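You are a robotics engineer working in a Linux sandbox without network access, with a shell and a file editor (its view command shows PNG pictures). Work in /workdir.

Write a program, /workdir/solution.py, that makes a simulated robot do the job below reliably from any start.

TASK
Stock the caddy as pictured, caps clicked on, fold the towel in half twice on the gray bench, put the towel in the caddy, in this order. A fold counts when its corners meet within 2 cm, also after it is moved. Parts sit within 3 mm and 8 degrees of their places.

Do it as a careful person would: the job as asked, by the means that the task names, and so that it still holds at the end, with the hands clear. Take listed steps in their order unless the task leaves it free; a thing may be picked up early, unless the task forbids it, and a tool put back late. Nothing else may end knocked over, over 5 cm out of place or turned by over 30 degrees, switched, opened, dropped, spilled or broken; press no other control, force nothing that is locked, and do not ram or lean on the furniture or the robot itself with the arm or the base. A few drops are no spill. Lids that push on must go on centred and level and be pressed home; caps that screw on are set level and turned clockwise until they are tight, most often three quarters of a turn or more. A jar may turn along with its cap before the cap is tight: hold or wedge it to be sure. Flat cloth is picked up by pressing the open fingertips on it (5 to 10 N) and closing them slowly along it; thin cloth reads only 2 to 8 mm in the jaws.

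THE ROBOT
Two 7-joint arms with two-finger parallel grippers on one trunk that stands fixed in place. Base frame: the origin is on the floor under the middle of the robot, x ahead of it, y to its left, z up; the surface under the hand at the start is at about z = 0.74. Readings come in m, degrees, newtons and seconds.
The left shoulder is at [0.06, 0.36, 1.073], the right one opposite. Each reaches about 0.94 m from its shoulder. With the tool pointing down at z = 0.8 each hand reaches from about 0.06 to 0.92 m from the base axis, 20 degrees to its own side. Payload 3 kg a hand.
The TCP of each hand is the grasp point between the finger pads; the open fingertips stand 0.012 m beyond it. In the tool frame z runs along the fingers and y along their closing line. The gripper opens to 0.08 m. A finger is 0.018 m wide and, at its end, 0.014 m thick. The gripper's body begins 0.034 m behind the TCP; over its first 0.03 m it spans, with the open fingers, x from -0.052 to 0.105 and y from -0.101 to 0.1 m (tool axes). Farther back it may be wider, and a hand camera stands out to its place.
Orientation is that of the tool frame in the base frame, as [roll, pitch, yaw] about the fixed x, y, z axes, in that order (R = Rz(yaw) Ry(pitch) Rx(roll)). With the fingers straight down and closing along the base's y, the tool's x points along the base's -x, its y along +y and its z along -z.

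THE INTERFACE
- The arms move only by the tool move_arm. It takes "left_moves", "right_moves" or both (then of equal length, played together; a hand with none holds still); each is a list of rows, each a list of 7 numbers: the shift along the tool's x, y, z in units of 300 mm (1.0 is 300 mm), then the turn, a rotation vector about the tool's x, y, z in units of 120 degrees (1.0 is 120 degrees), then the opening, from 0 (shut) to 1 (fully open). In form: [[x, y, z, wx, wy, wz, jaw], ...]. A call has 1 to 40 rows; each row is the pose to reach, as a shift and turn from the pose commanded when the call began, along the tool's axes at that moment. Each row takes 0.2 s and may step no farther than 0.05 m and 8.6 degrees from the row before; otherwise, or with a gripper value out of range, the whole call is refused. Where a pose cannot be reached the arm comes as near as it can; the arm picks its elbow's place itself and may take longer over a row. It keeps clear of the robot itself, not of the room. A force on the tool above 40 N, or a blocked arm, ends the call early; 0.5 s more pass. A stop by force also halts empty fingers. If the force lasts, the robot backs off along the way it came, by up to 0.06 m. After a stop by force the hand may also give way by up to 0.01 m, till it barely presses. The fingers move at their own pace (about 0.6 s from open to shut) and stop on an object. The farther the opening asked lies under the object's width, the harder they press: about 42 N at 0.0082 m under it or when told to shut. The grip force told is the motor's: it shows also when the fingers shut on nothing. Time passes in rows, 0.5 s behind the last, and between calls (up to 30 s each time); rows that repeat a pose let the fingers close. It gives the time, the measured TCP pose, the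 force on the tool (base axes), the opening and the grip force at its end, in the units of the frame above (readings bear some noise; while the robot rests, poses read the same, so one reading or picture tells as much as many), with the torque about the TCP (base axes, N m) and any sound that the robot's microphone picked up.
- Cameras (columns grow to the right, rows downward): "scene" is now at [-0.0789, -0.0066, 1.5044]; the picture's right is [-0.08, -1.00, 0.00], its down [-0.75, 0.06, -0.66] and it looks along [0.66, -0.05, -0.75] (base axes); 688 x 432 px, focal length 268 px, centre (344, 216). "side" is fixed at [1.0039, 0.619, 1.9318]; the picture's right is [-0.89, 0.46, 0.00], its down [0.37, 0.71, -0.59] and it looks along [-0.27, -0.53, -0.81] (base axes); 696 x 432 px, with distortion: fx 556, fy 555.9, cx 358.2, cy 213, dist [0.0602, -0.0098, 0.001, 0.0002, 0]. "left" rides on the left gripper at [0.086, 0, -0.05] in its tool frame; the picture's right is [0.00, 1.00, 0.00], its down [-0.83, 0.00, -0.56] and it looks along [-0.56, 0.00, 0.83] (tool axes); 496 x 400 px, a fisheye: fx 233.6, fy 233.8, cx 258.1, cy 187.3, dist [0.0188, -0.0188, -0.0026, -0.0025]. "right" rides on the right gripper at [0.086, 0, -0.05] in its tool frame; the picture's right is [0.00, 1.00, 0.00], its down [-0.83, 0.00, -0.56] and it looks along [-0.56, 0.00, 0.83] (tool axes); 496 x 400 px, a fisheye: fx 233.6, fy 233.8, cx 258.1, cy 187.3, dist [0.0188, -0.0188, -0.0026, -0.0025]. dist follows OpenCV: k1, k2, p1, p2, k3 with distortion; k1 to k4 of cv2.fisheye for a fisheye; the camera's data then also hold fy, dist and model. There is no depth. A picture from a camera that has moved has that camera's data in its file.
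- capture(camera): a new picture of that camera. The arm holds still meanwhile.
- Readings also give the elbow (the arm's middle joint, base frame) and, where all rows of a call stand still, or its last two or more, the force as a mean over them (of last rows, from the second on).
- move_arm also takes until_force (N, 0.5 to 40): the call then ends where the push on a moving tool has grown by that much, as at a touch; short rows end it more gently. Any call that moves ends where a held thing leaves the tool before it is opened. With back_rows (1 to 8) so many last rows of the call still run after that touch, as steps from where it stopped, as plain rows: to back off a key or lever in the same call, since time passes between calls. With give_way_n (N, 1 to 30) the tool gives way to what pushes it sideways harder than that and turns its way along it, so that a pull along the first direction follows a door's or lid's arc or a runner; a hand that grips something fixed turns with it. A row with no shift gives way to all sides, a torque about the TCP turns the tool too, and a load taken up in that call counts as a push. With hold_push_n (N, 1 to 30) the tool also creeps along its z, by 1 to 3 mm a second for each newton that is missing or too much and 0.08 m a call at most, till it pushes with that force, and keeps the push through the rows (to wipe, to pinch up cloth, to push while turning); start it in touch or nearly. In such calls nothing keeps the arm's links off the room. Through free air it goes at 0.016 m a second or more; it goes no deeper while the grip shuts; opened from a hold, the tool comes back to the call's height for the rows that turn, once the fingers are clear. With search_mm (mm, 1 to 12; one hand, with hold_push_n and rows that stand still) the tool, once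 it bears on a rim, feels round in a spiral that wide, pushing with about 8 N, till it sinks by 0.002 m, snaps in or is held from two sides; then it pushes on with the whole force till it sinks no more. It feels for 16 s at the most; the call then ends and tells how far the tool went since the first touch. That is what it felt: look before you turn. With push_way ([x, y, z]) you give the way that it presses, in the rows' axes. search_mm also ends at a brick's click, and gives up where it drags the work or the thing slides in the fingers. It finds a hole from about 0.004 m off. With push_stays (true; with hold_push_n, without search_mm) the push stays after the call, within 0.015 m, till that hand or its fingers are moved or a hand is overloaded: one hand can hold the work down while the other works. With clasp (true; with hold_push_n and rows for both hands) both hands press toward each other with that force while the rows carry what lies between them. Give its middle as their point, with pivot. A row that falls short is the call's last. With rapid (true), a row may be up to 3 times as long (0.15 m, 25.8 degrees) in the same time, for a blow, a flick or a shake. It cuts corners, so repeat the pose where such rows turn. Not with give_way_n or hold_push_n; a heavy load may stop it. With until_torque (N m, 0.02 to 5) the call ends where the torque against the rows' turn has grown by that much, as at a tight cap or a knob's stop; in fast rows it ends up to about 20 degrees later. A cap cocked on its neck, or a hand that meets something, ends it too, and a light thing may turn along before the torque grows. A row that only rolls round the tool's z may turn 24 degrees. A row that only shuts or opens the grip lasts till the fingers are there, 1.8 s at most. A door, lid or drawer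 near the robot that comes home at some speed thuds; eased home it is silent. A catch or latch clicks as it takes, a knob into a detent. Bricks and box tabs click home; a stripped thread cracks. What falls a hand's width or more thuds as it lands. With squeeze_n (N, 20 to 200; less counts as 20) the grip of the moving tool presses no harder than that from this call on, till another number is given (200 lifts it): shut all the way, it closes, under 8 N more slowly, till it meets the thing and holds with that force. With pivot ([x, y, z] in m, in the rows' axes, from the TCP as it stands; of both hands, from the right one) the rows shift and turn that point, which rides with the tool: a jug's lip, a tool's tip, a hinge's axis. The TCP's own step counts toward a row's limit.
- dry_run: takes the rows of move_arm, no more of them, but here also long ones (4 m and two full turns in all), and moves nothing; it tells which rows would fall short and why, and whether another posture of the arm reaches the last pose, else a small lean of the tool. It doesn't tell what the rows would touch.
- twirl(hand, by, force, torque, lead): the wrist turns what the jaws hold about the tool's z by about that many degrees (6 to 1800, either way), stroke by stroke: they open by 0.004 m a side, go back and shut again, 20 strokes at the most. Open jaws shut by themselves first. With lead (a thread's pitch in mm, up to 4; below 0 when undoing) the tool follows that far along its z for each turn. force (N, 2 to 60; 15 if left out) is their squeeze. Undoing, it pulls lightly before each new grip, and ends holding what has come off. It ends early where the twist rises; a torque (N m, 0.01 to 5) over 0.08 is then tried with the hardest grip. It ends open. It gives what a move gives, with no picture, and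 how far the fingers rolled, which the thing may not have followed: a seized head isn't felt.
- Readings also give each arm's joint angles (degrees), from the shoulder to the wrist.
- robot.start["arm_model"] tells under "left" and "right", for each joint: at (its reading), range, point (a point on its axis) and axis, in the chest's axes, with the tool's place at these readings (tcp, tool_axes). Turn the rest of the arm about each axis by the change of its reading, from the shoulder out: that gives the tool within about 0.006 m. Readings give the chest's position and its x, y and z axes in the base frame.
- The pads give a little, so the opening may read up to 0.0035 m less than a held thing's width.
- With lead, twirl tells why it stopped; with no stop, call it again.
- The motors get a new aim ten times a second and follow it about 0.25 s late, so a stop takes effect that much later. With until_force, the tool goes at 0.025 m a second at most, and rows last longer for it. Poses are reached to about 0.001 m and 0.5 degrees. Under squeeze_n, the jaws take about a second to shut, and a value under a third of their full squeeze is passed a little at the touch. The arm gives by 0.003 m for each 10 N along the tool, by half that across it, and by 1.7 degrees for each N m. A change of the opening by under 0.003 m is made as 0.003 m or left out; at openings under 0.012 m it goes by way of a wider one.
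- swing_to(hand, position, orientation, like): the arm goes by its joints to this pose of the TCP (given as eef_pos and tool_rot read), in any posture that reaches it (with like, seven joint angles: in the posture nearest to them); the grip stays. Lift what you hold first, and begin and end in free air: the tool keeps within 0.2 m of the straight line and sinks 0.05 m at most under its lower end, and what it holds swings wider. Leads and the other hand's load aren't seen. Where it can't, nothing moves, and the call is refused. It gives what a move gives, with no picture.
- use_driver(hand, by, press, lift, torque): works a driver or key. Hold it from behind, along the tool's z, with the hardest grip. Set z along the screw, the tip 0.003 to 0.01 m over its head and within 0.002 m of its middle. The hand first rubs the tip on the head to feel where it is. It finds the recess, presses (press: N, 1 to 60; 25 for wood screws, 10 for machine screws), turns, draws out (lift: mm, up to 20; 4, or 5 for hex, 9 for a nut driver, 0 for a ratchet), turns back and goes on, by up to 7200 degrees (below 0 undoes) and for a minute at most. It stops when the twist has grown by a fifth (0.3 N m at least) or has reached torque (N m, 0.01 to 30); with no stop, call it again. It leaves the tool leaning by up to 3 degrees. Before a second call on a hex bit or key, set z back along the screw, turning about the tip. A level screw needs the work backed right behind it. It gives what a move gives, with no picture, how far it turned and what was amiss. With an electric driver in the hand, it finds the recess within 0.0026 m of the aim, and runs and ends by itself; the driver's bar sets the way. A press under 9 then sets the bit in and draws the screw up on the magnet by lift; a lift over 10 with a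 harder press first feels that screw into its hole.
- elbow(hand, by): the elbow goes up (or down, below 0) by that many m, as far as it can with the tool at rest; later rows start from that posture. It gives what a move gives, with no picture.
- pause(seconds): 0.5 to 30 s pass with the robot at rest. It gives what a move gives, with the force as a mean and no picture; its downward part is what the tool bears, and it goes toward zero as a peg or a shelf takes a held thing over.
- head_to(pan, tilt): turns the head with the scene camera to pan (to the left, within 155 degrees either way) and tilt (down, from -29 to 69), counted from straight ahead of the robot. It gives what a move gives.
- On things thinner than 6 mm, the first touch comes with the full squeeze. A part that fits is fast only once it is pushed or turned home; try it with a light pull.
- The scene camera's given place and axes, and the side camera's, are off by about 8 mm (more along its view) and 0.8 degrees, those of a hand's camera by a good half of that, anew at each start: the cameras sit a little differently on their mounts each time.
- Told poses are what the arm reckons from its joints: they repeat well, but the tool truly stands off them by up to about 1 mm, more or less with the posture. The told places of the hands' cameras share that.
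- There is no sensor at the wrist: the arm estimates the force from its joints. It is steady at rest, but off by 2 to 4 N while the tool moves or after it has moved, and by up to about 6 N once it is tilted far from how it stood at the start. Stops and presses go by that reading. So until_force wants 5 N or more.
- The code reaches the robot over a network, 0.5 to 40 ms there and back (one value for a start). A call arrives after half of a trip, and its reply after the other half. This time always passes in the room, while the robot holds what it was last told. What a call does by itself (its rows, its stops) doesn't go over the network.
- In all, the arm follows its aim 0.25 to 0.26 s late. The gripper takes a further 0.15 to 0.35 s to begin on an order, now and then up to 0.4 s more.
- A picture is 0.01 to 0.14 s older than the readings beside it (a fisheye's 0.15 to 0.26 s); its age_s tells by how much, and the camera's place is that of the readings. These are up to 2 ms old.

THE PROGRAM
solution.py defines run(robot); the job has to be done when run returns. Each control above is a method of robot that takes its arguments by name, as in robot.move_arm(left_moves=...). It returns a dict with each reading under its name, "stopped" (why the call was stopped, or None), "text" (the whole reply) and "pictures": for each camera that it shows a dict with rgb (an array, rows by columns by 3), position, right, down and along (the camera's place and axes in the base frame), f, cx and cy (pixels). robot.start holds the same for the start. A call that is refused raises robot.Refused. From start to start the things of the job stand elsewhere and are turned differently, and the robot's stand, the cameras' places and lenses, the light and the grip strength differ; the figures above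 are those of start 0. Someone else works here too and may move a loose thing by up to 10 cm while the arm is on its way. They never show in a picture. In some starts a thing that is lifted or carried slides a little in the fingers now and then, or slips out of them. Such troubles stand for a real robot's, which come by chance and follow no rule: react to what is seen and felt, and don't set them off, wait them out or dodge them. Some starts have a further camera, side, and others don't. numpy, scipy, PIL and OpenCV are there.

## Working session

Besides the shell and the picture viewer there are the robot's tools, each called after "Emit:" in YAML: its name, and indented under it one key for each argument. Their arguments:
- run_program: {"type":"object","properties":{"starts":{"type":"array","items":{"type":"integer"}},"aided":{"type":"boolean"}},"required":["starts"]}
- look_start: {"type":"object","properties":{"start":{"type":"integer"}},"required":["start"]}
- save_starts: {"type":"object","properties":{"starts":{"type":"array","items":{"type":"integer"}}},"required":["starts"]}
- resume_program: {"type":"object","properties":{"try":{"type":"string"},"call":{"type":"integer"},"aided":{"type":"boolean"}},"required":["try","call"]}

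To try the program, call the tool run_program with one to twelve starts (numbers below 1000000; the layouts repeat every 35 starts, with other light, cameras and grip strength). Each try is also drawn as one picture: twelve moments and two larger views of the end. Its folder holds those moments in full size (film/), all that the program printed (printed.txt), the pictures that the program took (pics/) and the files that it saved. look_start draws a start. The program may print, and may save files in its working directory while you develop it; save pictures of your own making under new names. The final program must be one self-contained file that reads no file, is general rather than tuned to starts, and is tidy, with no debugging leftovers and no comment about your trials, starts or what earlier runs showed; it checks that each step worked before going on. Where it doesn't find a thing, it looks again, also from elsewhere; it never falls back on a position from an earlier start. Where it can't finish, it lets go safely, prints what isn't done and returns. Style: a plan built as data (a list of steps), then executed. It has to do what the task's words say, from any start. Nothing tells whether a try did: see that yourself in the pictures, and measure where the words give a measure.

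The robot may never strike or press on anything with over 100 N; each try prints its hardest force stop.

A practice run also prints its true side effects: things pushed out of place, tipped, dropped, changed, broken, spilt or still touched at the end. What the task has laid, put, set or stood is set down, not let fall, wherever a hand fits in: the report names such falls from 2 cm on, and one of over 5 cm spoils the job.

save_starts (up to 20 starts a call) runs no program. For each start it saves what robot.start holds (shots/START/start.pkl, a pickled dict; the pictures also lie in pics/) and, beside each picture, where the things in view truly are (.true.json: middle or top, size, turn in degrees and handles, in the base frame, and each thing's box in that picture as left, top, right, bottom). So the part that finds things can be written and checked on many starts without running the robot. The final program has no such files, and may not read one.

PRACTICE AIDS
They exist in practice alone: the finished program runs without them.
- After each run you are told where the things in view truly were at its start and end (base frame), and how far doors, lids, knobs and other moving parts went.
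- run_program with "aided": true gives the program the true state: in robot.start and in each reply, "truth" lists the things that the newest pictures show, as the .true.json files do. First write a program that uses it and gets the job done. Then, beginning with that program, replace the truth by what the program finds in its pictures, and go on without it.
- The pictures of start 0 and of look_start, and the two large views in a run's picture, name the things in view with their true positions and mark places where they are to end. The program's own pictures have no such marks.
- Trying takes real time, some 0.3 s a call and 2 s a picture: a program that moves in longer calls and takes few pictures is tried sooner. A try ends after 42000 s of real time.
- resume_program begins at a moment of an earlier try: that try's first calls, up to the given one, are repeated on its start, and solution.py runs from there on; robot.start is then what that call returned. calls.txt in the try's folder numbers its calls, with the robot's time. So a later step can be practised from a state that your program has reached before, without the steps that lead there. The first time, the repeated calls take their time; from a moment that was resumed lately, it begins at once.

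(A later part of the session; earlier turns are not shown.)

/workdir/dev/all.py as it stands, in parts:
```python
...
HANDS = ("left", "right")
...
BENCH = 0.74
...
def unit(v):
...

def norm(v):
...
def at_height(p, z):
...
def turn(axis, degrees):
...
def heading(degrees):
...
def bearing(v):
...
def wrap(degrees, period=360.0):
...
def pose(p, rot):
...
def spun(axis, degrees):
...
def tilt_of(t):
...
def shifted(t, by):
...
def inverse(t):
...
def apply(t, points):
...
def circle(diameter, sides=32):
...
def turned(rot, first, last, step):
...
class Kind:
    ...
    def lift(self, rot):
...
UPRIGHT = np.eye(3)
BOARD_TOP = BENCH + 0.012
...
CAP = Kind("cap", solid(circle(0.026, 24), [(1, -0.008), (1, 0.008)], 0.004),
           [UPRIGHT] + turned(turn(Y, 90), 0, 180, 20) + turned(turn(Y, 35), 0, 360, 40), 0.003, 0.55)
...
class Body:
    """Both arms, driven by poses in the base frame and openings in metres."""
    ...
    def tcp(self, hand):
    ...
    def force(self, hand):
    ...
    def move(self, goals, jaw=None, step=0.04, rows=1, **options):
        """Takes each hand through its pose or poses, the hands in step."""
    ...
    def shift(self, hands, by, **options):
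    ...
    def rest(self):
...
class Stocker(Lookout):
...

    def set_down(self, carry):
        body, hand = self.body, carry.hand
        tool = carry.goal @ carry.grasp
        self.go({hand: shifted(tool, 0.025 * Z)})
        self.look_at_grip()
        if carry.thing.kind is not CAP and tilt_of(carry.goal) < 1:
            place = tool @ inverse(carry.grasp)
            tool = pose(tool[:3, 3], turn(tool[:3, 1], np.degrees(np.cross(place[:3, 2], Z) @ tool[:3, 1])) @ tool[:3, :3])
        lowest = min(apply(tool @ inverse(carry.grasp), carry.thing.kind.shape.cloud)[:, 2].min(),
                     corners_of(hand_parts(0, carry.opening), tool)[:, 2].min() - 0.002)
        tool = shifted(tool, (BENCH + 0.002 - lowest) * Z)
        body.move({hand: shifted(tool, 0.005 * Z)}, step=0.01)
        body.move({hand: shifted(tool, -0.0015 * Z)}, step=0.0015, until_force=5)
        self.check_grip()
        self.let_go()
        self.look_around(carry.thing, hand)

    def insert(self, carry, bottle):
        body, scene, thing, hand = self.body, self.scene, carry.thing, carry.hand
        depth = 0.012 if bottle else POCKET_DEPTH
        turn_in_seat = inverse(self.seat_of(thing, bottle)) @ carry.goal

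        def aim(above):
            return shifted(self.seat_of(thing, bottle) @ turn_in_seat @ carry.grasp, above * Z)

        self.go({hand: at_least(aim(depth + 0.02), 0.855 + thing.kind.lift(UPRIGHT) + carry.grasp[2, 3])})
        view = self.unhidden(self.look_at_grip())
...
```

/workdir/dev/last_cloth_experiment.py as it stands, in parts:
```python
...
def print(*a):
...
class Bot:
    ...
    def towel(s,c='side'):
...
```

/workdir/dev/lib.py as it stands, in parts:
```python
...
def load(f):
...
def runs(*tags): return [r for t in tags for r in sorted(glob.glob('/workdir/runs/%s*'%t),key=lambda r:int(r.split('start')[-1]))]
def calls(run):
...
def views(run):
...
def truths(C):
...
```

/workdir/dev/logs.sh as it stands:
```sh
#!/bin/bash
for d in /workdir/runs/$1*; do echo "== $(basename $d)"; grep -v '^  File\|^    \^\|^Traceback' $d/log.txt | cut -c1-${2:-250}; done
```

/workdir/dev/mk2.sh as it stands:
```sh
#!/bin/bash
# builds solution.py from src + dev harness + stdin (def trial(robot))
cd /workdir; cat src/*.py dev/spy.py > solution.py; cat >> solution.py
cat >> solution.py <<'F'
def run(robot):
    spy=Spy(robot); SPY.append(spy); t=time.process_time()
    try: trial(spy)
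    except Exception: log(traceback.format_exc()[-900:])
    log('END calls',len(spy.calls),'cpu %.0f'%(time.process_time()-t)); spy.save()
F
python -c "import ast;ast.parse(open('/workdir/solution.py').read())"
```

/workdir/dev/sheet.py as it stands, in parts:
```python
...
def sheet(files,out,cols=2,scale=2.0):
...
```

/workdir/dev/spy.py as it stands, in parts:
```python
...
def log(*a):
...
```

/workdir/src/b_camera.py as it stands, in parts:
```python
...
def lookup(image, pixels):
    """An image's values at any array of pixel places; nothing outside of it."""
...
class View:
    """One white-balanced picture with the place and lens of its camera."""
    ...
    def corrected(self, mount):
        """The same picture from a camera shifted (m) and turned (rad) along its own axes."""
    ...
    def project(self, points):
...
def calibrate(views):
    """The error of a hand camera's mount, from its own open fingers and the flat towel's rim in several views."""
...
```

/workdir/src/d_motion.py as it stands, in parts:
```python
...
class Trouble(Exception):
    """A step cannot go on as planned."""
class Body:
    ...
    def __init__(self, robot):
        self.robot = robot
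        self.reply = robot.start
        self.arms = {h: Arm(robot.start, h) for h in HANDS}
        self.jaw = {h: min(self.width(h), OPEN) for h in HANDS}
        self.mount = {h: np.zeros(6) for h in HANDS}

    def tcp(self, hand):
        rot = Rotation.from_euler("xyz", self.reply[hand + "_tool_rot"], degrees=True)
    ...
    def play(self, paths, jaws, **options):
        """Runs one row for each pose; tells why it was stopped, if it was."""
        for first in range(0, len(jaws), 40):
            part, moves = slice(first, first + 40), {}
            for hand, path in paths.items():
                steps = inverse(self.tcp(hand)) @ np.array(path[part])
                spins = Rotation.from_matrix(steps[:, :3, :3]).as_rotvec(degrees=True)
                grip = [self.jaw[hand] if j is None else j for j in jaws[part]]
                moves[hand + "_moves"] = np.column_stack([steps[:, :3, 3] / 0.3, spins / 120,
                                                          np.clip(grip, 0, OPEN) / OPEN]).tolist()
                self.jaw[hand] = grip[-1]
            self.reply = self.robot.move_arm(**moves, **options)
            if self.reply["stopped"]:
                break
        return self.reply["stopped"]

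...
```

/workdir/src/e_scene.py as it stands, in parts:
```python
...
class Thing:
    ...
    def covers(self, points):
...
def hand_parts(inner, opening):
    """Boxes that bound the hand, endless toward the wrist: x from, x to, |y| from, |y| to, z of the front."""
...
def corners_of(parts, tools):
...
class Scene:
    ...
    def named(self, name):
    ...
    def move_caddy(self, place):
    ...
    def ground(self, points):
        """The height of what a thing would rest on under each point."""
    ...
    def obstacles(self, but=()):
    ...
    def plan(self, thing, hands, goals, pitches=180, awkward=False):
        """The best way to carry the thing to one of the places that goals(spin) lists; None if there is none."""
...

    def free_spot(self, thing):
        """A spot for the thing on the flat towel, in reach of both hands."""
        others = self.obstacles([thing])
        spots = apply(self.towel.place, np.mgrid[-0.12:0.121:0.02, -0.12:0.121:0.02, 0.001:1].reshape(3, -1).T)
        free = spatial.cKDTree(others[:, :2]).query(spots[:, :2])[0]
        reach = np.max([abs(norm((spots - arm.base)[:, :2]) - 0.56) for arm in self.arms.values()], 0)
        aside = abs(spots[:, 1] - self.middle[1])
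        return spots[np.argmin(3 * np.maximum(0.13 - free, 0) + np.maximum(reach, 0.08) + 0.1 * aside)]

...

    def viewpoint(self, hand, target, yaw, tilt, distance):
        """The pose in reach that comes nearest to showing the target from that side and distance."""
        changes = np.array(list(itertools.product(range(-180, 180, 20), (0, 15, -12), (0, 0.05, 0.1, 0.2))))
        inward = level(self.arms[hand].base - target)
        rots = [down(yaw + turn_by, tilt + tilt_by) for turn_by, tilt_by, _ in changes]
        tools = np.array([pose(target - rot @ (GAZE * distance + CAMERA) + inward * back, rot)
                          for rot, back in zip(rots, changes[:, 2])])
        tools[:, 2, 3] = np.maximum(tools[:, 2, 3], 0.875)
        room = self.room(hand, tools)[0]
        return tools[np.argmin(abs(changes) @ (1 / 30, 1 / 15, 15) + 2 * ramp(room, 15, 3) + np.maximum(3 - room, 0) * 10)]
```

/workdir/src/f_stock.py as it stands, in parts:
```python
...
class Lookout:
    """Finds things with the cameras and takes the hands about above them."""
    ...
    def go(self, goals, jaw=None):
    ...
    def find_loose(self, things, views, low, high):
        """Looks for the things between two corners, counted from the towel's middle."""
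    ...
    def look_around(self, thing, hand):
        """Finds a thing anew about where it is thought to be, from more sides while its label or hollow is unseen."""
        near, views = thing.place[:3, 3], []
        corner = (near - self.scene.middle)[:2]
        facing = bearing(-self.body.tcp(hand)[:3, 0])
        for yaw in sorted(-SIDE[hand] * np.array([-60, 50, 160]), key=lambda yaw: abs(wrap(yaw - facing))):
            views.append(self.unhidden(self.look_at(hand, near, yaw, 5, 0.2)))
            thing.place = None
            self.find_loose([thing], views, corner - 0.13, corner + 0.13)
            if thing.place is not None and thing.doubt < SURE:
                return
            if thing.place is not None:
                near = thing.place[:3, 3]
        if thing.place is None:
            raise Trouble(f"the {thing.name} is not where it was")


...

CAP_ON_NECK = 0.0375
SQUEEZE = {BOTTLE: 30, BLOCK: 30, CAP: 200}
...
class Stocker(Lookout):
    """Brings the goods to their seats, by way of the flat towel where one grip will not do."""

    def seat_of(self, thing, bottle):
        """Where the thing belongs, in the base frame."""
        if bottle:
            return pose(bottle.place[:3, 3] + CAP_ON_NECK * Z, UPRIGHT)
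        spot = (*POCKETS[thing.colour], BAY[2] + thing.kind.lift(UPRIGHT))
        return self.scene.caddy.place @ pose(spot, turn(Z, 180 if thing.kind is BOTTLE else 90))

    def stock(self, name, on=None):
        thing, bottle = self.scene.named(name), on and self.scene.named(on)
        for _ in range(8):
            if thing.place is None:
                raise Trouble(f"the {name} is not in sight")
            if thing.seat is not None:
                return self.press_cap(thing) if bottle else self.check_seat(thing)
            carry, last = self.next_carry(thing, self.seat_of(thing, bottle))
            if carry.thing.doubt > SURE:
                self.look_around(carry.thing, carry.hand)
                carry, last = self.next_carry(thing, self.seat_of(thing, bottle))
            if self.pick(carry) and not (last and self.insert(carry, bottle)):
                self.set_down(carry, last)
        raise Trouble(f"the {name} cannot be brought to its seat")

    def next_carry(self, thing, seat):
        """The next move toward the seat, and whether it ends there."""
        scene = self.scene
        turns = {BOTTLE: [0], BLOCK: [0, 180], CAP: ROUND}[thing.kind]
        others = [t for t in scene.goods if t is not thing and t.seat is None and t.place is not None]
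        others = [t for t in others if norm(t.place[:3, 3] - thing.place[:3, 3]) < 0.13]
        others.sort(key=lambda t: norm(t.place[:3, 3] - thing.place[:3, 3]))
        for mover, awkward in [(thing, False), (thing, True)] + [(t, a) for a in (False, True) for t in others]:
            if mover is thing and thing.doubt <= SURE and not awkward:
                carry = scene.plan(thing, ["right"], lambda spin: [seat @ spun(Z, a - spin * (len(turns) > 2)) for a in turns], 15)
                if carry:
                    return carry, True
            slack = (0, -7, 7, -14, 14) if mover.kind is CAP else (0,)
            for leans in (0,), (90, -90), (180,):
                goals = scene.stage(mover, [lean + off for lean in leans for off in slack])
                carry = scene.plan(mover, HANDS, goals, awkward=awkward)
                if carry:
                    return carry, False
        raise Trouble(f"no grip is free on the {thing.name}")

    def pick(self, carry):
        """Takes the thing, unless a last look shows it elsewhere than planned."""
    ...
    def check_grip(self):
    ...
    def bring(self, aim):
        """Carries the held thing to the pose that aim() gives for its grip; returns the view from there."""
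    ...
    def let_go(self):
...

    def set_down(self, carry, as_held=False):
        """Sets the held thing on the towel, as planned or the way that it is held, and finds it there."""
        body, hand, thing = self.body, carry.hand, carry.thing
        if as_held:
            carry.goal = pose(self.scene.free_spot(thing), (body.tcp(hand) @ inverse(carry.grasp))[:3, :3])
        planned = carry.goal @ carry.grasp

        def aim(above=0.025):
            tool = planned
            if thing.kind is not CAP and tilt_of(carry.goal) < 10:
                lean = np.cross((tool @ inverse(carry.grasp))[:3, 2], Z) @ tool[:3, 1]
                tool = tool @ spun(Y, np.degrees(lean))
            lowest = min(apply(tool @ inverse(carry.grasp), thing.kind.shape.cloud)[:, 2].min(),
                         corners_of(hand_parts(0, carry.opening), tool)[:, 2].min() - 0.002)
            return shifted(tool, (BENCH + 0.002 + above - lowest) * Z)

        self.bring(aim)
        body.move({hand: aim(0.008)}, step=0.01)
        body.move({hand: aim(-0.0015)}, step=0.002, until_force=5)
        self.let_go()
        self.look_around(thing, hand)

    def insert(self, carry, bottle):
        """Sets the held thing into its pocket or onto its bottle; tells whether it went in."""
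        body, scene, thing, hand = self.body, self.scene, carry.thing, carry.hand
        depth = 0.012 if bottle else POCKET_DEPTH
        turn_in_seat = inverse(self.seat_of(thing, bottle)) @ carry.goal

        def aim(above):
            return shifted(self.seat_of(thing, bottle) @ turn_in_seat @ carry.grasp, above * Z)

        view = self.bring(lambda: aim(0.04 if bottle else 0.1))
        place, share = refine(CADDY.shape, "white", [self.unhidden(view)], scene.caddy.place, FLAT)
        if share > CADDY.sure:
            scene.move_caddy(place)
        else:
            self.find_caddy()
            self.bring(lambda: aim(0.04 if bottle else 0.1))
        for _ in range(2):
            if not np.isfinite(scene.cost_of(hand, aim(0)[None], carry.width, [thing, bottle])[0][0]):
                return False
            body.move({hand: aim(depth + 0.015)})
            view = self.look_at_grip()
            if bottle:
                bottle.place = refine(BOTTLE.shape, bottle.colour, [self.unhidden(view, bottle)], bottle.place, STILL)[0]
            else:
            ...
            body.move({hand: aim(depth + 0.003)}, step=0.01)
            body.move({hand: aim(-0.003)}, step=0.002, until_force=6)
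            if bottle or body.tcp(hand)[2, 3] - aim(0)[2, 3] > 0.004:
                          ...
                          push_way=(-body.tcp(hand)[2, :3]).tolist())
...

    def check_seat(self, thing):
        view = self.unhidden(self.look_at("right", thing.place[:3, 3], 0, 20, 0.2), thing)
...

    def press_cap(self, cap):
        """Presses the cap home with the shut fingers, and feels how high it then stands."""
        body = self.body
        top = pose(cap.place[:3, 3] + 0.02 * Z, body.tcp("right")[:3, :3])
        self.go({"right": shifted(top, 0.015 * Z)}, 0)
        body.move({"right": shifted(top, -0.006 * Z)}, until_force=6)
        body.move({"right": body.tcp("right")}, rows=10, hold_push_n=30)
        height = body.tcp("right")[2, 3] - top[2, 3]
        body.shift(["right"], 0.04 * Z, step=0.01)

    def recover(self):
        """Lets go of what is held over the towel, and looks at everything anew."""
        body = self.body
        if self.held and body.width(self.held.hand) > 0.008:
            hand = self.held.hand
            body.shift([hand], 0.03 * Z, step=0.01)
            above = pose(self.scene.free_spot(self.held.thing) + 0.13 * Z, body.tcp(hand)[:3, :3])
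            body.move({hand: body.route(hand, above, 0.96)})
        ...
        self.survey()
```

View /workdir/dev/a.png

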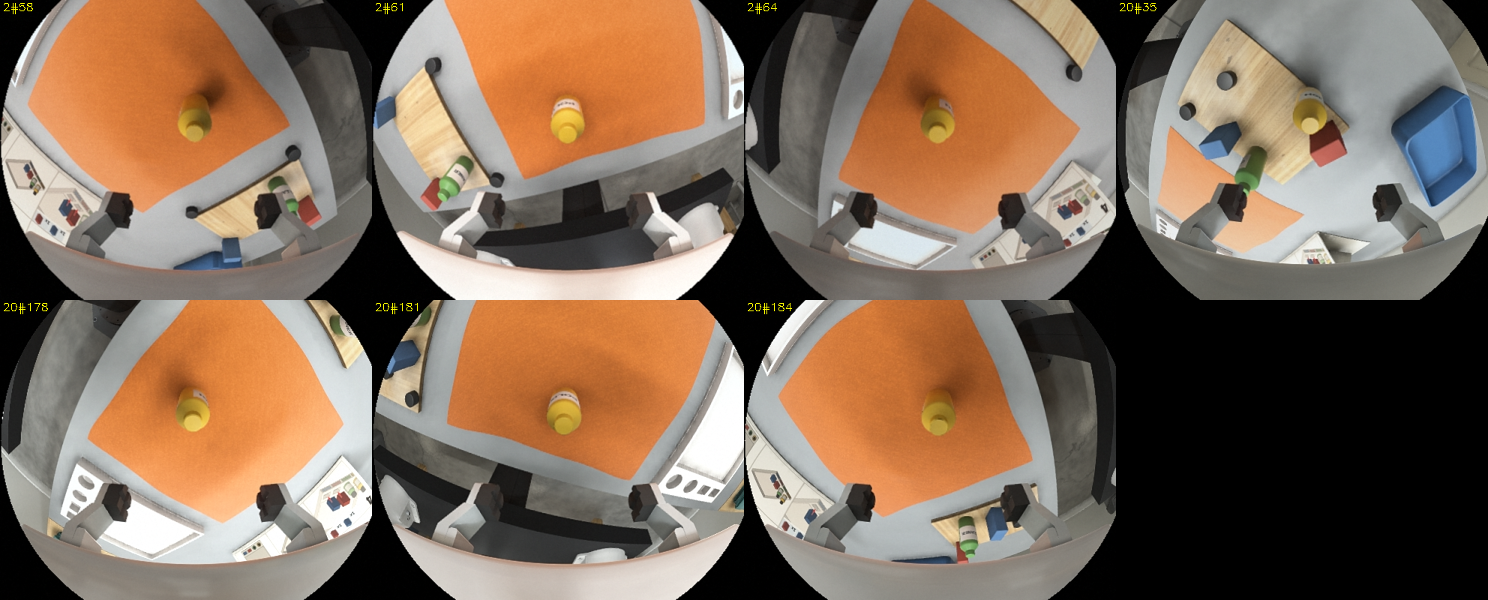

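```bash
cd /workdir; cat dev/t_fit.py | head -40; python - <<'E'
import pickle,numpy as np
C=pickle.load(open('/workdir/runs/044_start4/calls.pkl','rb')); last=None
for i,(n,kw,r) in enumerate(C):
    if isinstance(r,dict) and n=='capture':
        for t in r.get('truth') or []:
            if t['name']=='towel':
                c=np.array(t['own_corners'])
                if last is None or abs(c-last).max()>.004: print(i,c[:,:2].tolist()); last=c
E
python dev/tr.py 044/4 381 391 cap;python dev/tr.py 044/4 403 415 cap; python dev/tr.py 044/4 439 447 cap
```

```text
exec(open('/workdir/dev/lib.py').read())
M=pickle.load(open('dev/mounts2.pkl','rb')); ims=[]
for R in runs('040'):
    V,C=views(R); V=[v.corrected(M[R,v.hand]) for v in V]; T=truths(C); L=[v for v in V if v.hand=='left']; Rr=[v for v in V if v.hand=='right']
    c=np.array([t for t in T if t['name']=='towel'][0]['centre']); fits=[]; t0=time.time(); o=[]
    for name,(kind,col) in NAMES.items():
        B=blobs(col,L[:6],c+[-.21,-.2,0],c+[.25,.6,0],.03 if kind is CAP else .05); F=[hunt(kind,col,L[:6],b) for b in B]
        tr=[t for t in T if t['name']==name]; s=col+':'
        for P,q in F:
            t=min(tr,key=lambda t:norm(P[:3,3]-t['centre'])); e=P[:3,3]-t['centre']
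            if norm(e)>.02: s+=' x%.2f'%q; continue
            if kind is CAP: P,ev=hollow_end_down(P,L[:6])
            s+=' [%.2f %s t%.0f/%d%s]'%(q,mm(e),tilt_of(P),t['tilt'],' ev%.1f'%ev if kind is CAP else ''); fits.append((kind.shape,P))
        o.append(s.replace(', ',','))
    print(R[-3:],'%.1fs'%(time.time()-t0),*o); t0=time.time(); o=[]
    for name,kind,col,W,near,span in(('care goods board',BOARD,'wood',L[:3],c+[0,.32,0],.1),('towel tub',TUB,'blue',L[:3],c+[.15,.48,0],.16),('caddy',CADDY,'white',Rr[3:6],c+[0,-.33,0],.06)):
        P,q=hunt(kind,col,W,near,span); tr=[t for t in T if t['name']==name]; fits.append((kind.shape,P))
        o.append('%s %.2f %s'%(kind.name,q,(mm(P[:3,3]-tr[0]['centre']),round(wrap(bearing(P[:3,0])-tr[0]['yaw']-90,180),1)) if tr else '?'))
    print('     %.1fs'%(time.time()-t0),*o)
    ims.append(draw(L[1],fits,1))
sheet(ims,'dev/a.png',3,1.3)
1 [[0.393, -0.041], [0.392, -0.383], [0.733, -0.393], [0.734, -0.049]]
425 [[0.396, 0.022], [0.321, -0.248], [0.638, -0.355], [0.732, -0.025]]
381 t673.9 pause {'seconds': 0.5}  
382 t0.0 capture {'camera': 'right'} ([0.448,0.194,0.748],-67.0,0) ([0.429,-0.463,0.855],131.0,0) 
383 t675.1    r n2 [0.4289,-0.4618,0.8485] [-179.9,0.2,-149.9] F[-0.5,-0.6,2.0] w0.0250 g38 
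384 t677.3  {'until_force': 6}  r n9 [0.4286,-0.4619,0.8373] [179.9,0.3,-150.2] F[-0.2,-0.3,0.1] w0.0250 g38 stopped in row 8 (right hand): the force on the tool changed by as muc
385 t694.4  {'hold_push_n': 28, 'search_mm': 4, 'push_way': [0.00523596383141958, -0.0017453044413689237, 0.9999847691815926]}  r n1 [0.4282,-0.4624,0.8351] [-179.9,0.1,-150.2] F[0.7,-0.7,9.6] w0.0248 g38 
386 t696.0    r n1 [0.4283,-0.4624,0.8351] [-180.0,-0.1,-150.2] F[-0.3,-0.9,0.8] w0.0357 g0 
387 t697.5    r n5 [0.4274,-0.4615,0.9039] [-179.9,-0.1,-150.1] F[-1.0,-0.4,-0.5] w0.0357 g0 
388 t699.4    r n5 [0.428,-0.4622,0.8612] [179.8,0.0,-150.3] F[-0.6,0.2,0.7] w0.0000 g30 
389 t700.8  {'until_force': 6}  r n1 [0.4286,-0.4633,0.8503] [180.0,-0.1,-150.3] F[-0.4,-1.5,4.6] w0.0000 g30 stopped in row 1 (right hand): the force on the tool changed by as muc
390 t701.8  {'hold_push_n': 30}  r n10 [0.4332,-0.4639,0.8503] [179.9,-0.3,-150.4] F[-0.2,0.4,4.5] w0.0100 g0 stopped in row 3 (right hand): the force on the tool passed its limit 
391 t703.3    r n5 [0.4322,-0.4639,0.8896] [-180.0,-0.2,-150.3] F[-1.0,0.0,0.4] w0.0000 g0 
403 t726.2 pause {'seconds': 0.5}  
404 t0.0 capture {'camera': 'right'} ([0.43,-0.521,0.855],-146.0,0) ([0.43,-0.464,0.83],136.0,0) 
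405 t727.3    r n2 [0.4299,-0.5221,0.8487] [-179.9,0.1,-164.9] F[-0.6,0.6,1.3] w0.0253 g38 
406 t729.4  {'until_force': 6}  r n9 [0.43,-0.5216,0.8384] [-180.0,0.1,-164.9] F[-1.2,-0.8,1.5] w0.0250 g38 stopped in row 7 (right hand): the force on the tool changed by as muc
407 t746.5  {'hold_push_n': 28, 'search_mm': 4, 'push_way': [0.0017453283658983086, 1.2246063538223773e-16, 0.9999984769132875]}  r n1 [0.4303,-0.5215,0.8382] [179.9,0.2,-165.9] F[-3.5,-0.3,11.1] w0.0250 g38 
408 t747.8    r n4 [0.4303,-0.5212,0.8504] [179.9,0.2,-165.4] F[-0.7,-1.0,0.1] w0.0250 g38 
409 t748.5    r n1 [0.4297,-0.5218,0.8612] [179.7,-0.3,-164.9] F[-2.1,0.3,-0.2] w0.0250 g38 
410 t749.6 pause {'seconds': 0.5}  
411 t0.0 capture {'camera': 'right'} ([0.43,-0.522,0.854],-146.0,0) ([0.43,-0.464,0.83],136.0,0) 
412 t750.7    r n2 [0.4294,-0.5216,0.8487] [-179.6,-0.1,-164.9] F[0.0,-0.9,1.7] w0.0250 g38 
413 t752.9  {'until_force': 6}  r n9 [0.43,-0.5213,0.8384] [179.9,0.2,-164.9] F[-1.4,-1.0,1.2] w0.0250 g38 stopped in row 8 (right hand): the force on the tool changed by as muc
414 t769.8  {'hold_push_n': 28, 'search_mm': 4, 'push_way': [0.003490651415223732, -0.0017453177327606494, 0.9999923845803572]}  r n1 [0.4303,-0.5209,0.8383] [-179.9,0.3,-166.0] F[-3.1,-1.8,9.7] w0.0250 g38 
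415 t771.1    r n4 [0.4302,-0.5205,0.8507] [-179.9,0.3,-165.0] F[-0.9,-0.6,-1.1] w0.0250 g38 
439 t803.8    r n2 [0.4294,-0.5212,0.8491] [180.0,0.0,-165.1] F[-1.9,0.1,1.8] w0.0250 g38 
440 t805.9  {'until_force': 6}  r n9 [0.4293,-0.5214,0.8371] [-180.0,-0.1,-165.3] F[-0.3,-1.6,1.7] w0.0250 g38 stopped in row 8 (right hand): the force on the tool changed by as muc
441 t822.9  {'hold_push_n': 28, 'search_mm': 4, 'push_way': [-0.0017453283658983092, 1.2246063538223773e-16, 0.9999984769132879]}  r n1 [0.4295,-0.5213,0.8368] [180.0,0.2,-164.9] F[0.0,-0.9,9.3] w0.0250 g38 
442 t824.2    r n1 [0.4295,-0.5213,0.8369] [179.9,0.0,-164.9] F[-0.7,0.1,0.6] w0.0360 g0 
443 t825.7    r n5 [0.4286,-0.5211,0.9049] [-180.0,0.1,-164.9] F[-1.3,-1.6,0.4] w0.0360 g0 
444 t827.7    r n5 [0.4294,-0.5207,0.8616] [-179.8,-0.2,-164.9] F[-0.5,-0.4,2.9] w0.0000 g30 
445 t829.0  {'until_force': 6}  r n1 [0.4298,-0.5208,0.851] [179.7,0.0,-164.9] F[0.3,-1.0,1.3] w0.0000 g30 stopped in row 1 (right hand): the force on the tool changed by as muc
446 t831.5  {'hold_push_n': 30}  r n10 [0.4311,-0.522,0.8502] [179.9,0.3,-165.1] F[-5.2,2.3,27.2] w0.0000 g29 
447 t833.1    r n5 [0.4294,-0.5209,0.8807] [179.9,0.2,-165.0] F[-1.7,-1.8,1.2] w0.0000 g29 
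```

```bash
cd /workdir; python dev/tr.py 044/4 416 425 towel | cut -c1-200; python dev/pics.py 3 0.8 044/4/416-429; python - <<'E'
import pickle
C=pickle.load(open('/workdir/runs/044_start4/calls.pkl','rb')); r=C[384][2]; print({k:v for k,v in r.items() if not k.startswith(('left','right','truth','pict','text','chest'))})
E
```

```text
416 t775.3    r n18 [0.4698,-0.1297,0.7822] [-180.0,0.2,-165.2] F[-0.2,-2.2,2.1] w0.0250 g38 
417 t776.4 pause {'seconds': 0.5}  
418 t0.0 capture {'camera': 'right'}  
419 t777.5    r n2 [0.4701,-0.13,0.7654] [180.0,0.3,-164.7] F[-0.6,-0.9,1.3] w0.0250 g38 
420 t779.0  {'until_force': 5}  r n5 [0.4698,-0.1304,0.756] [-179.9,0.2,-165.2] F[-0.4,-0.9,4.5] w0.0250 g38 
421 t780.1    r n1 [0.4697,-0.1297,0.7554] [-179.9,0.2,-165.2] F[-0.5,-0.7,1.0] w0.0360 g0 
422 t781.6    r n5 [0.469,-0.1304,0.826] [-179.9,0.2,-165.1] F[-0.9,-0.1,-0.5] w0.0360 g0 
423 t783.9    r n8 [0.4759,-0.1231,0.878] [179.9,-4.9,-130.1] F[-1.7,-0.3,0.7] w0.0800 g0 
424 t784.9 pause {'seconds': 0.5}  
425 t0.0 capture {'camera': 'right'}  
{'stopped': "stopped in row 8 (right hand): the force on the tool changed by as much as was asked; the commanded pose now lies on the row's line, as far along as the tool got", 'time': 677.3, 'head pan, tilt': [-11.9, 52.5], 'heard': 'snap', 'stopped in row 8 (right hand)': "the force on the tool changed by as much as was asked; the commanded pose now lies on the row's line, as far along as the tool got"}
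```

View /workdir/dev/a.png

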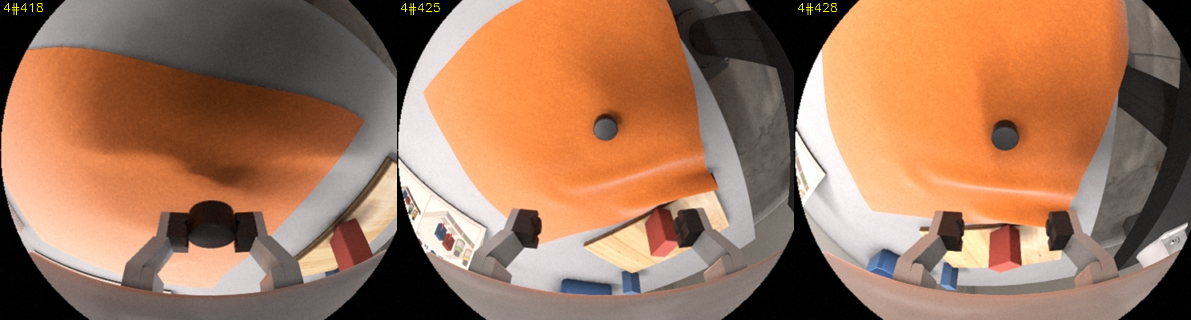

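```bash
cd /workdir; dev/mk2.sh <<'E'
def trial(r):
    b=Body(r); h='right'; b.jaw[h]=0
    def show(tag):
        T=r.capture(camera=h)['truth']+r.capture(camera='scene')['truth']
        log(tag,b.reply['time'],b.tcp(h)[:3,3],b.force(h),[t['own_corners'][2:] for t in T if t['name']=='towel'][:1],[t['centre'] for t in T if 'cap' in t['name'] and 'centre' in t and t['centre'][2]<.8][:1])
    show('start')
    for z in (.7654,.760,.758,.757,.756,.755):
        b.move({h:pose(at_height(b.tcp(h)[:3,3],z),b.tcp(h)[:3,:3])},step=.005); b.rest(); show(z)
    b.move({h:b.tcp(h)},jaw=.036); show('open'); b.rest(); show('rest')
    b.shift([h],.07*Z,step=.015); show('up'); b.rest(); show('rest')
E
```

```text
(no output)
```

Emit:
resume_program:
  try: "044_start4"
  call: 418
  aided: true

```text
start 4: the program ran to its end; ended at 793 s after 38 calls; force stops 1, the hardest at 47 N; side effects: none; picture: runs/045_start4/film.png
truly, at the start (base frame, m): polish bottle middle [0.477, 0.108, 0.795], turned -7.0 degrees; cleaner bottle middle [0.641, 0.073, 0.795], turned -121.0 degrees; red buffing block middle [0.501, 0.03, 0.782], turned 31.0 degrees; blue buffing block middle [0.66, 0.195, 0.77], turned -91.0 degrees; black bottle cap middle [0.448, 0.194, 0.748], turned -67.0 degrees; black bottle cap middle [0.394, 0.192, 0.748], turned -125.0 degrees; towel middle [0.567, -0.22, 0.741], its own corners [[0.393, -0.041, 0.741], [0.392, -0.383, 0.741], [0.733, -0.393, 0.741], [0.734, -0.049, 0.741]], 100% lying open; gray bench top [0.747, -0.22, 0.74], turned 90.0 degrees; caddy top [0.581, -0.55, 0.746], turned -90.0 degrees; caddy middle [0.552, -0.55, 0.752], turned -90.0 degrees; care goods board middle [0.527, 0.1, 0.746], turned -90.0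 degrees
truly, at the end (base frame, m): polish bottle middle [0.43, -0.464, 0.789], turned -81.0 degrees; cleaner bottle middle [0.43, -0.521, 0.789], turned -80.0 degrees; red buffing block middle [0.501, 0.03, 0.782], turned 31.0 degrees; blue buffing block middle [0.66, 0.195, 0.77], turned -91.0 degrees; black bottle cap middle [0.47, -0.129, 0.75], turned -145.0 degrees; black bottle cap middle [0.43, -0.464, 0.83], turned 136.0 degrees; towel middle [0.496, -0.04, 0.754], its own corners [[0.396, 0.015, 0.749], [0.329, 0.058, 0.724], [0.431, -0.16, 0.741], [0.719, -0.04, 0.741]], 48% lying open; gray bench top [0.747, -0.22, 0.74], turned 90.0 degrees; caddy top [0.582, -0.551, 0.746], turned -90.0 degrees; care goods board middle [0.527, 0.1, 0.746], turned -90.0 degrees; caddy middle [0.553, -0.551, 0.752], turned -90.0 degrees
```

```bash
cd /workdir; dev/logs.sh 045
```

```text
== 045_start4
start 776.4 [ 0.4699 -0.1297  0.7825] [-0.1 -2.1  1.9] [[[0.733, -0.393, 0.741], [0.734, -0.049, 0.741]]] [[0.47, -0.129, 0.775]]
0.7654 778.9 [ 0.4689 -0.1297  0.7657] [-0.8 -0.3  2.6] [[[0.733, -0.393, 0.741], [0.734, -0.049, 0.741]]] [[0.469, -0.129, 0.758]]
0.76 781.0 [ 0.4691 -0.1295  0.76  ] [ 0.1 -0.1  1.9] [[[0.733, -0.393, 0.741], [0.734, -0.049, 0.741]]] [[0.469, -0.129, 0.753]]
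0.758 782.8 [ 0.4691 -0.1296  0.7579] [0.1 0.1 2.2] [[[0.733, -0.393, 0.741], [0.734, -0.049, 0.741]]] [[0.469, -0.129, 0.751]]
0.757 784.7 [ 0.4692 -0.1296  0.7572] [ 0.3 -0.6  2.3] [[[0.733, -0.393, 0.741], [0.734, -0.049, 0.741]]] [[0.469, -0.129, 0.75]]
0.756 786.6 [ 0.4692 -0.1295  0.7562] [ 0.7 -1.   2.9] [[[0.672, -0.371, 0.741], [0.734, -0.034, 0.741]]] [[0.469, -0.129, 0.749]]
0.755 788.4 [ 0.4694 -0.1296  0.7559] [ 0.3 -1.1  4.7] [[[0.452, -0.208, 0.741], [0.72, -0.036, 0.741]]] [[0.47, -0.129, 0.749]]
open 789.5 [ 0.4693 -0.1297  0.7547] [-0.9  0.1  1.8] [[[0.431, -0.16, 0.741], [0.719, -0.04, 0.741]]] [[0.47, -0.129, 0.75]]
rest 790.6 [ 0.4694 -0.1297  0.7549] [-1.1  0.   1.7] [[[0.431, -0.16, 0.741], [0.719, -0.04, 0.741]]] [[0.47, -0.129, 0.75]]
up 792.2 [ 0.4692 -0.1302  0.8248] [-1.2 -1.1 -0.3] [[[0.431, -0.16, 0.741], [0.719, -0.04, 0.741]]] [[0.47, -0.129, 0.75]]
rest 793.4 [ 0.4694 -0.1302  0.8244] [-1.1 -1.1 -0.3] [[[0.431, -0.16, 0.741], [0.719, -0.04, 0.741]]] [[0.47, -0.129, 0.75]]
END calls 39 cpu 1
```

```bash
cd /workdir; python - <<'E'
import json,glob
for f in sorted(glob.glob('shots/*/pics/*side.true.json')+glob.glob('shots/*/*side.true.json'))[:3]:
    for t in json.load(open(f)) if isinstance(json.load(open(f)),list) else json.load(open(f))['things']:
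        if 'bench' in t['name']: print(t)
E
ls shots/2 shots/2/* | head -20; grep -n "def layout" -A22 dev/t_plan.py; cat dev/t_plan2.py; ls runs | cut -c1-3 | uniq -c | tail -9 | tr '\n' ' '
```

```text
{'name': 'gray bench', 'top': [0.847, -0.12, 0.74], 'size': [1.2, 0.79], 'yaw': 90.0}
{'name': 'gray bench', 'top': [0.697, -0.22, 0.74], 'size': [1.2, 0.79], 'yaw': 90.0}
{'name': 'gray bench', 'top': [0.747, -0.17, 0.74], 'size': [1.2, 0.79], 'yaw': 90.0}
shots/2/start.pkl

shots/2:
pics
start.pkl

shots/2/pics:
000_left.json
000_left.png
000_left.true.json
000_right.json
000_right.png
000_right.true.json
000_scene.json
000_scene.png
000_scene.true.json
000_side.json
000_side.png
000_side.true.json
2:def layout(s):
3-    seen={}; d=pickle.load(open(f'/workdir/shots/{s}/start.pkl','rb'))
4-    for f in sorted(glob.glob(f'/workdir/shots/{s}/pics/*.true.json')):
5-        for t in json.load(open(f))['things']:
6-            if 'centre' in t: seen[(t['name'],tuple(t['centre']))]=t
7-    T=list(seen.values()); S=Scene({h:Arm(d,h) for h in HANDS}); one=lambda n:[t for t in T if t['name']==n]
8-    t=one('towel')[0]; S.towel.place=pose(t['centre'],UPRIGHT); S.middle=at_height(t['centre'],BENCH)
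9-    S.caddy.place=pose(one('caddy')[0]['centre'],UPRIGHT)
10-    t=one('care goods board')[0]; S.board.place=pose(t['centre'],turn(Z,t['yaw']+90))
11-    for t in one('towel tub'): S.tub.place=pose(t['centre'],turn(Z,t['yaw']+90))
12-    L=one('polish bottle')+one('cleaner bottle')+one('black bottle cap')+one('red buffing block')+one('blue buffing block')
13-    for g,t in zip(S.goods,L):
14-        c=np.array(t['centre']); rot=turn(Z,t['yaw']-90*(g.kind is BOTTLE))
15-        if g.kind is CAP: rot=turn(Z,t['yaw']-90)@turn(Y,t['tilt'])
16-        elif t['tilt']>45 and g.kind is BOTTLE:
17-            a=t['yaw']-90; a+=180*(heading(a)@(c-S.board.place[:3,3])<0); rot=turn(Z,a)@turn(Y,90)
18-        elif t['tilt']>45: rot=turn(Z,t['yaw'])@(turn(X,90) if c[2]<.757 else turn(Y,90))
19-        g.place=pose(c,rot)
20-    return S
t0=__import__('time').time()
exec(open('/workdir/dev/t_plan.py').read()); print('load',time.time()-t0)
for s in map(int,sys.argv[1:]):
    S=layout(s); out=[]; t0=time.time()
    for g in S.goods:
        o=g.name[:3]+':'
        for it in range(5):
            if g.kind is CAP:
                b=S.goods[S.goods.index(g)-2]; seat=shifted(b.place,Z*.0375); goals=lambda spin:[seat@spun(Z,a-spin) for a in range(0,360,15)]
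            else:
                seat=S.caddy.place@pose((*POCKETS[g.colour],BAY[2]+g.kind.lift(UPRIGHT)),turn(Z,180 if g.kind is BOTTLE else 90)); goals=lambda spin:[seat]+[seat@spun(Z,180)]*(g.kind is BLOCK)
            opts=[('D',['right'],goals,25),('U',HANDS,S.stage(g,(0,7,-7,14,-14) if g.kind is CAP else (0,)),180),('L',HANDS,S.stage(g,(90,-90,104,-104) if g.kind is CAP else (90,-90)),180),('V',HANDS,S.stage(g,(180,)),180)]
            for aw,(n,H,G,p) in itertools.product((False,True),opts):
                c=S.plan(g,H,G,p,aw); o+='!'*(aw and c is not None)
                if c: break
            if not c: o+='FAIL'; break
            o+='%s%s(%.0f>%.0f,%.0f)'%(n,c.hand[0],180-tilt_of(g.place@c.grasp),180-tilt_of(c.goal@c.grasp),(c.opening-c.width)*1000)
            g.place=c.goal
            if n=='D': break
            if g.kind is CAP: a=tilt_of(g.place); g.place=pose(g.place[:3,3],turn(Z,bearing(g.place[:3,2]))@turn(Y,90*round(a/90))); g.place[2,3]=.742+g.kind.lift(g.place[:3,:3])
        out.append(o)
    print(s,*out,'%.0fs'%(time.time()-t0),flush=True)
      6 037       3 038      12 039       6 040       1 041       3 042       6 043       3 044       1 045 
```

```bash
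cd /workdir; python - <<'E'
p='src/e_scene.py'; s=open(p).read()
a=s.index('    def free_spot(self'); b=s.index('    def viewpoint(self')
s=s[:a]+'''    def free_spots(self, thing, ready):
        """Level spots with room about them: a few on hard ground, and one on the towel, which creeps under a load.

        A thing that is ready for its seat needs little room, but the right hand has to reach it."""
        spots = self.middle + np.mgrid[-0.12:0.15:0.02, -0.12:0.51:0.02, 0:1].reshape(3, -1).T
        heights = self.ground(spots[:, None] + np.insert(circle(0.064, 12), 2, 0, 1))
        spots[:, 2] = heights[:, 0]
        others = self.obstacles([thing])
        free = spatial.cKDTree(others[others[:, 2] > BOARD_TOP + 0.002, :2]).query(spots[:, :2])[0]
        stretch = {hand: abs(norm((spots - arm.base)[:, :2]) - 0.56) for hand, arm in self.arms.items()}
        near, far = np.sort(list(stretch.values()), 0)
        even, soft = np.ptp(heights, 1) == 0, self.towel.covers(spots)
        costs = np.where(even, 3 * np.maximum(0.13 - free, 0) + np.maximum(far if ready else near, 0.08), np.inf)
        fit = (free > 0.065) & (stretch["right"] < 0.2) if ready else (free > 0.115) & (near < 0.13)
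        hard = []
        for i in np.argsort(costs):
            if even[i] and fit[i] and not soft[i] and all(norm(spots[i] - spot) > 0.07 for spot in hard):
                hard.append(spots[i])
        return hard[:3], [spots[np.argmin(costs + 10 * ~soft + far)]]

    def stage(self, thing, spots, leans):
        """Places on the spots with the thing leaning so about the fingers' closing line."""
        def goals(spin):
            rots = [turn(Y, lean) @ turn(Z, -spin) for lean in leans]
            return [pose(spot + Z * thing.kind.lift(rot), turned_rot)
                    for spot in spots for rot in rots for turned_rot in turned(rot, 0, 360, 20)]
        return goals

'''+s[b:]
open(p,'w').write(s)

p='src/f_stock.py'; s=open(p).read()
s=s.replace('''            for leans in (0,), (90, -90), (180,):
                goals = scene.stage(mover, [lean + off for lean in leans for off in slack])
                carry = scene.plan(mover, HANDS, goals, awkward=awkward)
                if carry:
                    return carry, False
''','''            for leans in (0,), (90, -90), (180,):
                for spots in filter(len, scene.free_spots(mover, ready=mover is thing and leans == (0,))):
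                    goals = scene.stage(mover, spots, [lean + off for lean in leans for off in slack])
                    carry = scene.plan(mover, HANDS, goals, awkward=awkward)
                    if carry:
                        return carry, False
''')
a=s.index('    def set_down(self'); b=s.index('    def insert(self')
s=s[:a]+'''    def set_down(self, carry):
        """Sets the held thing down at the carry's goal without pressing it, and finds it there."""
        body, hand, thing = self.body, carry.hand, carry.thing
        planned = carry.goal @ carry.grasp

        def aim(above):
            tool = planned
            if thing.kind is not CAP and tilt_of(carry.goal) < 10:
                lean = np.cross((tool @ inverse(carry.grasp))[:3, 2], Z) @ tool[:3, 1]
                tool = tool @ spun(Y, np.degrees(lean))
            lowest = min(apply(tool @ inverse(carry.grasp), thing.kind.shape.cloud)[:, 2].min(),
                         corners_of(hand_parts(0, carry.opening), tool)[:, 2].min())
            return shifted(tool, (self.scene.ground(carry.goal[:3, 3]) + above - lowest) * Z)

        self.bring(lambda: aim(0.03))
        body.move({hand: aim(0.01)}, step=0.01)
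        body.move({hand: aim(0.002)}, step=0.002, until_force=5)
        self.let_go()
        self.look_around(thing, hand)

    def aside(self):
        """A free spot for the held thing, in reach of the hand that holds it."""
        hard, soft = self.scene.free_spots(self.held.thing, ready=self.held.hand == "right")
        return next((spot for spot in hard if norm((spot - self.body.arms[self.held.hand].base)[:2]) < 0.76), soft[0])

'''+s[b:]
s=s.replace('''            if self.pick(carry) and not (last and self.insert(carry, bottle)):
                self.set_down(carry, last)
''','''            if self.pick(carry):
                self.insert(carry, bottle) if last else self.set_down(carry)
''')
s=s.replace('''"""Sets the held thing into its pocket or onto its bottle; tells whether it went in."""''','''"""Sets the held thing into its pocket or onto its bottle."""''')
s=s.replace('''[0][0]):
                return False
''','''[0][0]):
                break
''')
a=s.index('            body.move({hand: aim(-0.003)}'); b=s.index('    def check_seat')
s=s[:a]+'''            body.heard.clear()
            body.move({hand: aim(-0.003)}, step=0.002, until_force=6)
            downward = (-body.tcp(hand)[2, :3]).tolist()
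            if body.tcp(hand)[2, 3] - aim(0)[2, 3] > 0.004:
                body.move({hand: body.tcp(hand)}, hold_push_n=8, search_mm=4, push_way=downward)
            self.check_grip()
            if body.tcp(hand)[2, 3] - aim(0)[2, 3] < 0.004:
                if bottle and not body.heard:
                    body.move({hand: body.tcp(hand)}, rows=8, hold_push_n=28, push_way=downward)
                self.let_go()
                thing.seat = inverse(scene.caddy.place) @ self.seat_of(thing, bottle)
                return scene.move_caddy(scene.caddy.place)
            body.shift([hand], 0.015 * Z, step=0.005)
        raise Trouble(f"the {thing.name} does not go in")

'''+s[b:]
a=s.index('    def press_cap'); b=s.index('    def recover')
s=s[:a]+'''    def press_cap(self, cap):
        """Presses the cap with both fingertips unless it has been heard to click."""
        body = self.body
        top = pose(cap.place[:3, 3] + 0.02 * Z, body.tcp("right")[:3, :3])
        for _ in range(2):
            if "snap" in body.heard:
                return
            self.go({"right": shifted(top, 0.015 * Z)}, 0.013)
            body.move({"right": shifted(top, -0.004 * Z)}, until_force=6)
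            body.move({"right": body.tcp("right")}, rows=10, hold_push_n=30)
            body.shift(["right"], 0.04 * Z, step=0.01)
        if "snap" not in body.heard:
            cap.seat = None
            raise Trouble(f"the {cap.name} does not click")

'''+s[b:]
s=s.replace('''self.scene.free_spot(self.held.thing) + 0.13 * Z''','''self.aside() + 0.13 * Z''').replace('what is held over the towel','what is held at a free spot')
s=s.replace("CAP_ON_NECK = 0.0375","CAP_ON_NECK = 0.0405")
s=s.replace("near, yaw, 5, 0.2)","near, yaw, -12, 0.21)")
s=s.replace("by way of the flat towel where","by way of a free spot where")
open(p,'w').write(s)

p='src/d_motion.py'; s=open(p).read()
s=s.replace('''        self.mount = {h: np.zeros(6) for h in HANDS}
''','''        self.mount = {h: np.zeros(6) for h in HANDS}
        self.heard = set()
''')
s=s.replace('''            if self.reply["stopped"]:
''','''            self.heard |= {sound for sound in ("snap",) if sound in self.reply.get("heard", "")}
            if self.reply["stopped"]:
''')
open(p,'w').write(s)
E
cat > dev/t_bot.py <<'E'
exec(open('/workdir/dev/lib.py').read())
import types
class R: pass
CACHE='/workdir/dev/bot.pkl'
if not os.path.exists(CACHE):
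    cases=[]
    for run in runs('044','042'):
        V,C=views(run); M={h:calibrate([v for v in V if v.hand==h][:6]) for h in HANDS}; V=[v.corrected(M[v.hand]) for v in V]; T=truths(C)
        tw=[t for t in T if t['name']=='towel'][0]; bd=[t for t in T if t['name']=='care goods board'][0]; n=0
        for i,v in enumerate(V[12:],12):
            if v.opening<.075: continue
            for t in v.truth:
                if t['name'].endswith('bottle') and 'centre' in t and norm(v.project(t['centre'])-[258,160])<60 and norm(v.eye-t['centre'])<.26 and t['centre'][1]>tw['centre'][1]-.2:
                    key=(t['name'],tuple(np.round(t['centre'],2)))
                    if cases and cases[-1]['key']==key and len(cases[-1]['V'])<3 and cases[-1]['V'][-1].no==v.no-3: cases[-1]['V'].append(v)
                    elif sum(c['key']==key for c in cases)<2: cases.append(dict(key=key,V=[v],t=t,tw=tw,bd=bd,run=run[-10:],start={k:C[0][2][k] for k in C[0][2] if k!='pictures'}))
    for c in cases:
        for v in c['V']: v.maps={}
    pickle.dump([{**c,'V':[v.__dict__ for v in c['V']]} for c in cases],open(CACHE,'wb'))
for c in pickle.load(open(CACHE,'rb')):
    V=[]
    for d in c['V']: v=View.__new__(View); v.__dict__.update(d); V.append(v)
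    r=R(); r.start=c['start']; j=Lookout(r); S=j.scene; t=c['t']
    S.middle=at_height(c['tw']['centre'],BENCH); S.towel.place=pose(c['tw']['centre'],UPRIGHT); S.board.place=pose(c['bd']['centre'],turn(Z,c['bd']['yaw']+90))
    g=S.named(t['name']); o=[]; k=(t['centre']-S.middle)[:2]
    for W in [[v] for v in V]+([V[:2],V] if len(V)>2 else []):
        g.place=None; j.find_loose([g],W,k-.13,k+.13)
        o.append('None' if g.place is None else '%.1f t%.0f y%.0f±%d'%(norm(g.place[:3,3]-t['centre'])*1000,tilt_of(g.place),wrap(bearing(g.place[:3,0])-t['yaw']+90),g.doubt))
    print(c['run'],V[0].no,t['name'][:3],t['tilt'],'|'.join(o))
E
python dev/t_bot.py
```

```text
044_start2 35 pol 0 0.7 t0 y10±68|0.6 t0 y-5±14|0.7 t0 y-57±79|0.5 t0 y-3±13|0.5 t0 y-4±11
044_start2 58 pol 0 1.2 t0 y-165±179|0.7 t0 y-44±80|1.3 t0 y5±172|0.8 t0 y-42±82|0.8 t0 y-45±76
044_start2 67 pol 0 1.7 t0 y2±168|1.0 t0 y-174±179|0.7 t0 y-44±81|1.1 t0 y-164±179|0.9 t0 y-46±77
044_start2 379 pol 0 0.8 t0 y154±179|1.1 t0 y-57±76|0.8 t0 y62±101|0.7 t0 y-63±81|0.6 t0 y1±19
044_start2 388 pol 0 0.8 t0 y61±100|0.9 t0 y149±179|1.0 t0 y-57±76|0.6 t0 y157±179|0.5 t0 y-0±19
044_start2 445 pol 0 0.6 t0 y134±179|1.0 t0 y54±100|0.7 t0 y6±16|0.6 t0 y40±121|0.5 t0 y5±17
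044_start4 55 cle 0 8.9 t0 y-71±85|1.1 t0 y-31±72|4.9 t0 y13±65|0.8 t0 y2±31|0.6 t0 y8±25
044_start4 78 cle 0 0.6 t0 y61±179|1.0 t0 y22±91|1.3 t0 y-15±93|0.5 t0 y50±124|0.7 t0 y15±93
044_start4 88 cle 0 0.9 t0 y-7±90|2.6 t0 y43±86|1.8 t0 y65±179|2.3 t0 y45±86|1.6 t0 y43±88
044_start4 143 cle 0 3.6 t15 y8±0|2.4 t0 y56±80|1.1 t0 y94±179|1.9 t0 y58±83|1.2 t0 y60±87
044_start4 152 cle 0 1.6 t0 y76±179|0.9 t0 y-1±90|2.3 t0 y56±78|0.9 t0 y4±110|1.4 t0 y58±83
044_start4 209 cle 0 1.2 t0 y83±179|2.6 t0 y54±81|2.1 t0 y91±179|2.1 t0 y57±84|1.7 t0 y57±87
044_start4 219 cle 0 0.6 t0 y79±179|1.1 t0 y43±95|1.0 t0 y-2±83|0.6 t0 y87±179|0.6 t0 y16±87
44_start20 35 pol 0 2.3 t0 y51±94
44_start20 56 cle 0 6.5 t0 y-16±179
44_start20 77 pol 0 1.5 t0 y51±93
44_start20 98 cle 0 6.5 t0 y-34±179
44_start20 178 pol 0 2.3 t0 y-167±179|2.6 t0 y-20±92|0.9 t0 y167±179|2.2 t0 y-19±106|1.8 t0 y-20±95
44_start20 188 pol 0 0.7 t0 y179±179|1.3 t0 y-55±85|1.6 t0 y-177±179|0.9 t0 y-51±79|0.9 t0 y-49±78
042_start4 66 cle 0 1.1 t0 y80±179|1.1 t0 y44±98|1.9 t0 y-16±67|0.9 t0 y70±179|1.3 t0 y6±71
042_start5 49 pol 0 1.2 t0 y8±90|1.9 t0 y60±73
```

```bash
cd /workdir; cat > dev/t_bot2.py <<'E'
exec(open('/workdir/dev/lib.py').read())
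ims=[]
for c in [pickle.load(open('dev/bot.pkl','rb'))[i] for i in (0,1,6,7,9,17)]:
  for d in c['V']:
    v=View.__new__(View); v.__dict__.update(d); t=c['t']; P=pose(t['centre'],turn(Z,t['yaw']-90))
    A=np.arange(-180,180); zs=np.arange(.03,-.045,-.0006)
    pts=np.array([[.018*heading(a)+z*Z for a in A] for z in zs]); W=apply(P,pts)
    f=np.sum(unit(v.eye-W)*(unit(pts*[1,1,0])@P[:3,:3].T),-1)
    im=lookup(v.rgb,v.project(W))*(f>0)[...,None]; im=(im*255).astype(np.uint8).copy(); cv2.putText(im,'%.2f'%f.max(),(2,12),0,.4,(255,255,255)); ims.append(im)
sheet(ims,'dev/a.png',3,1.2)
E
python dev/t_bot2.py
```

```text
(no output)
```

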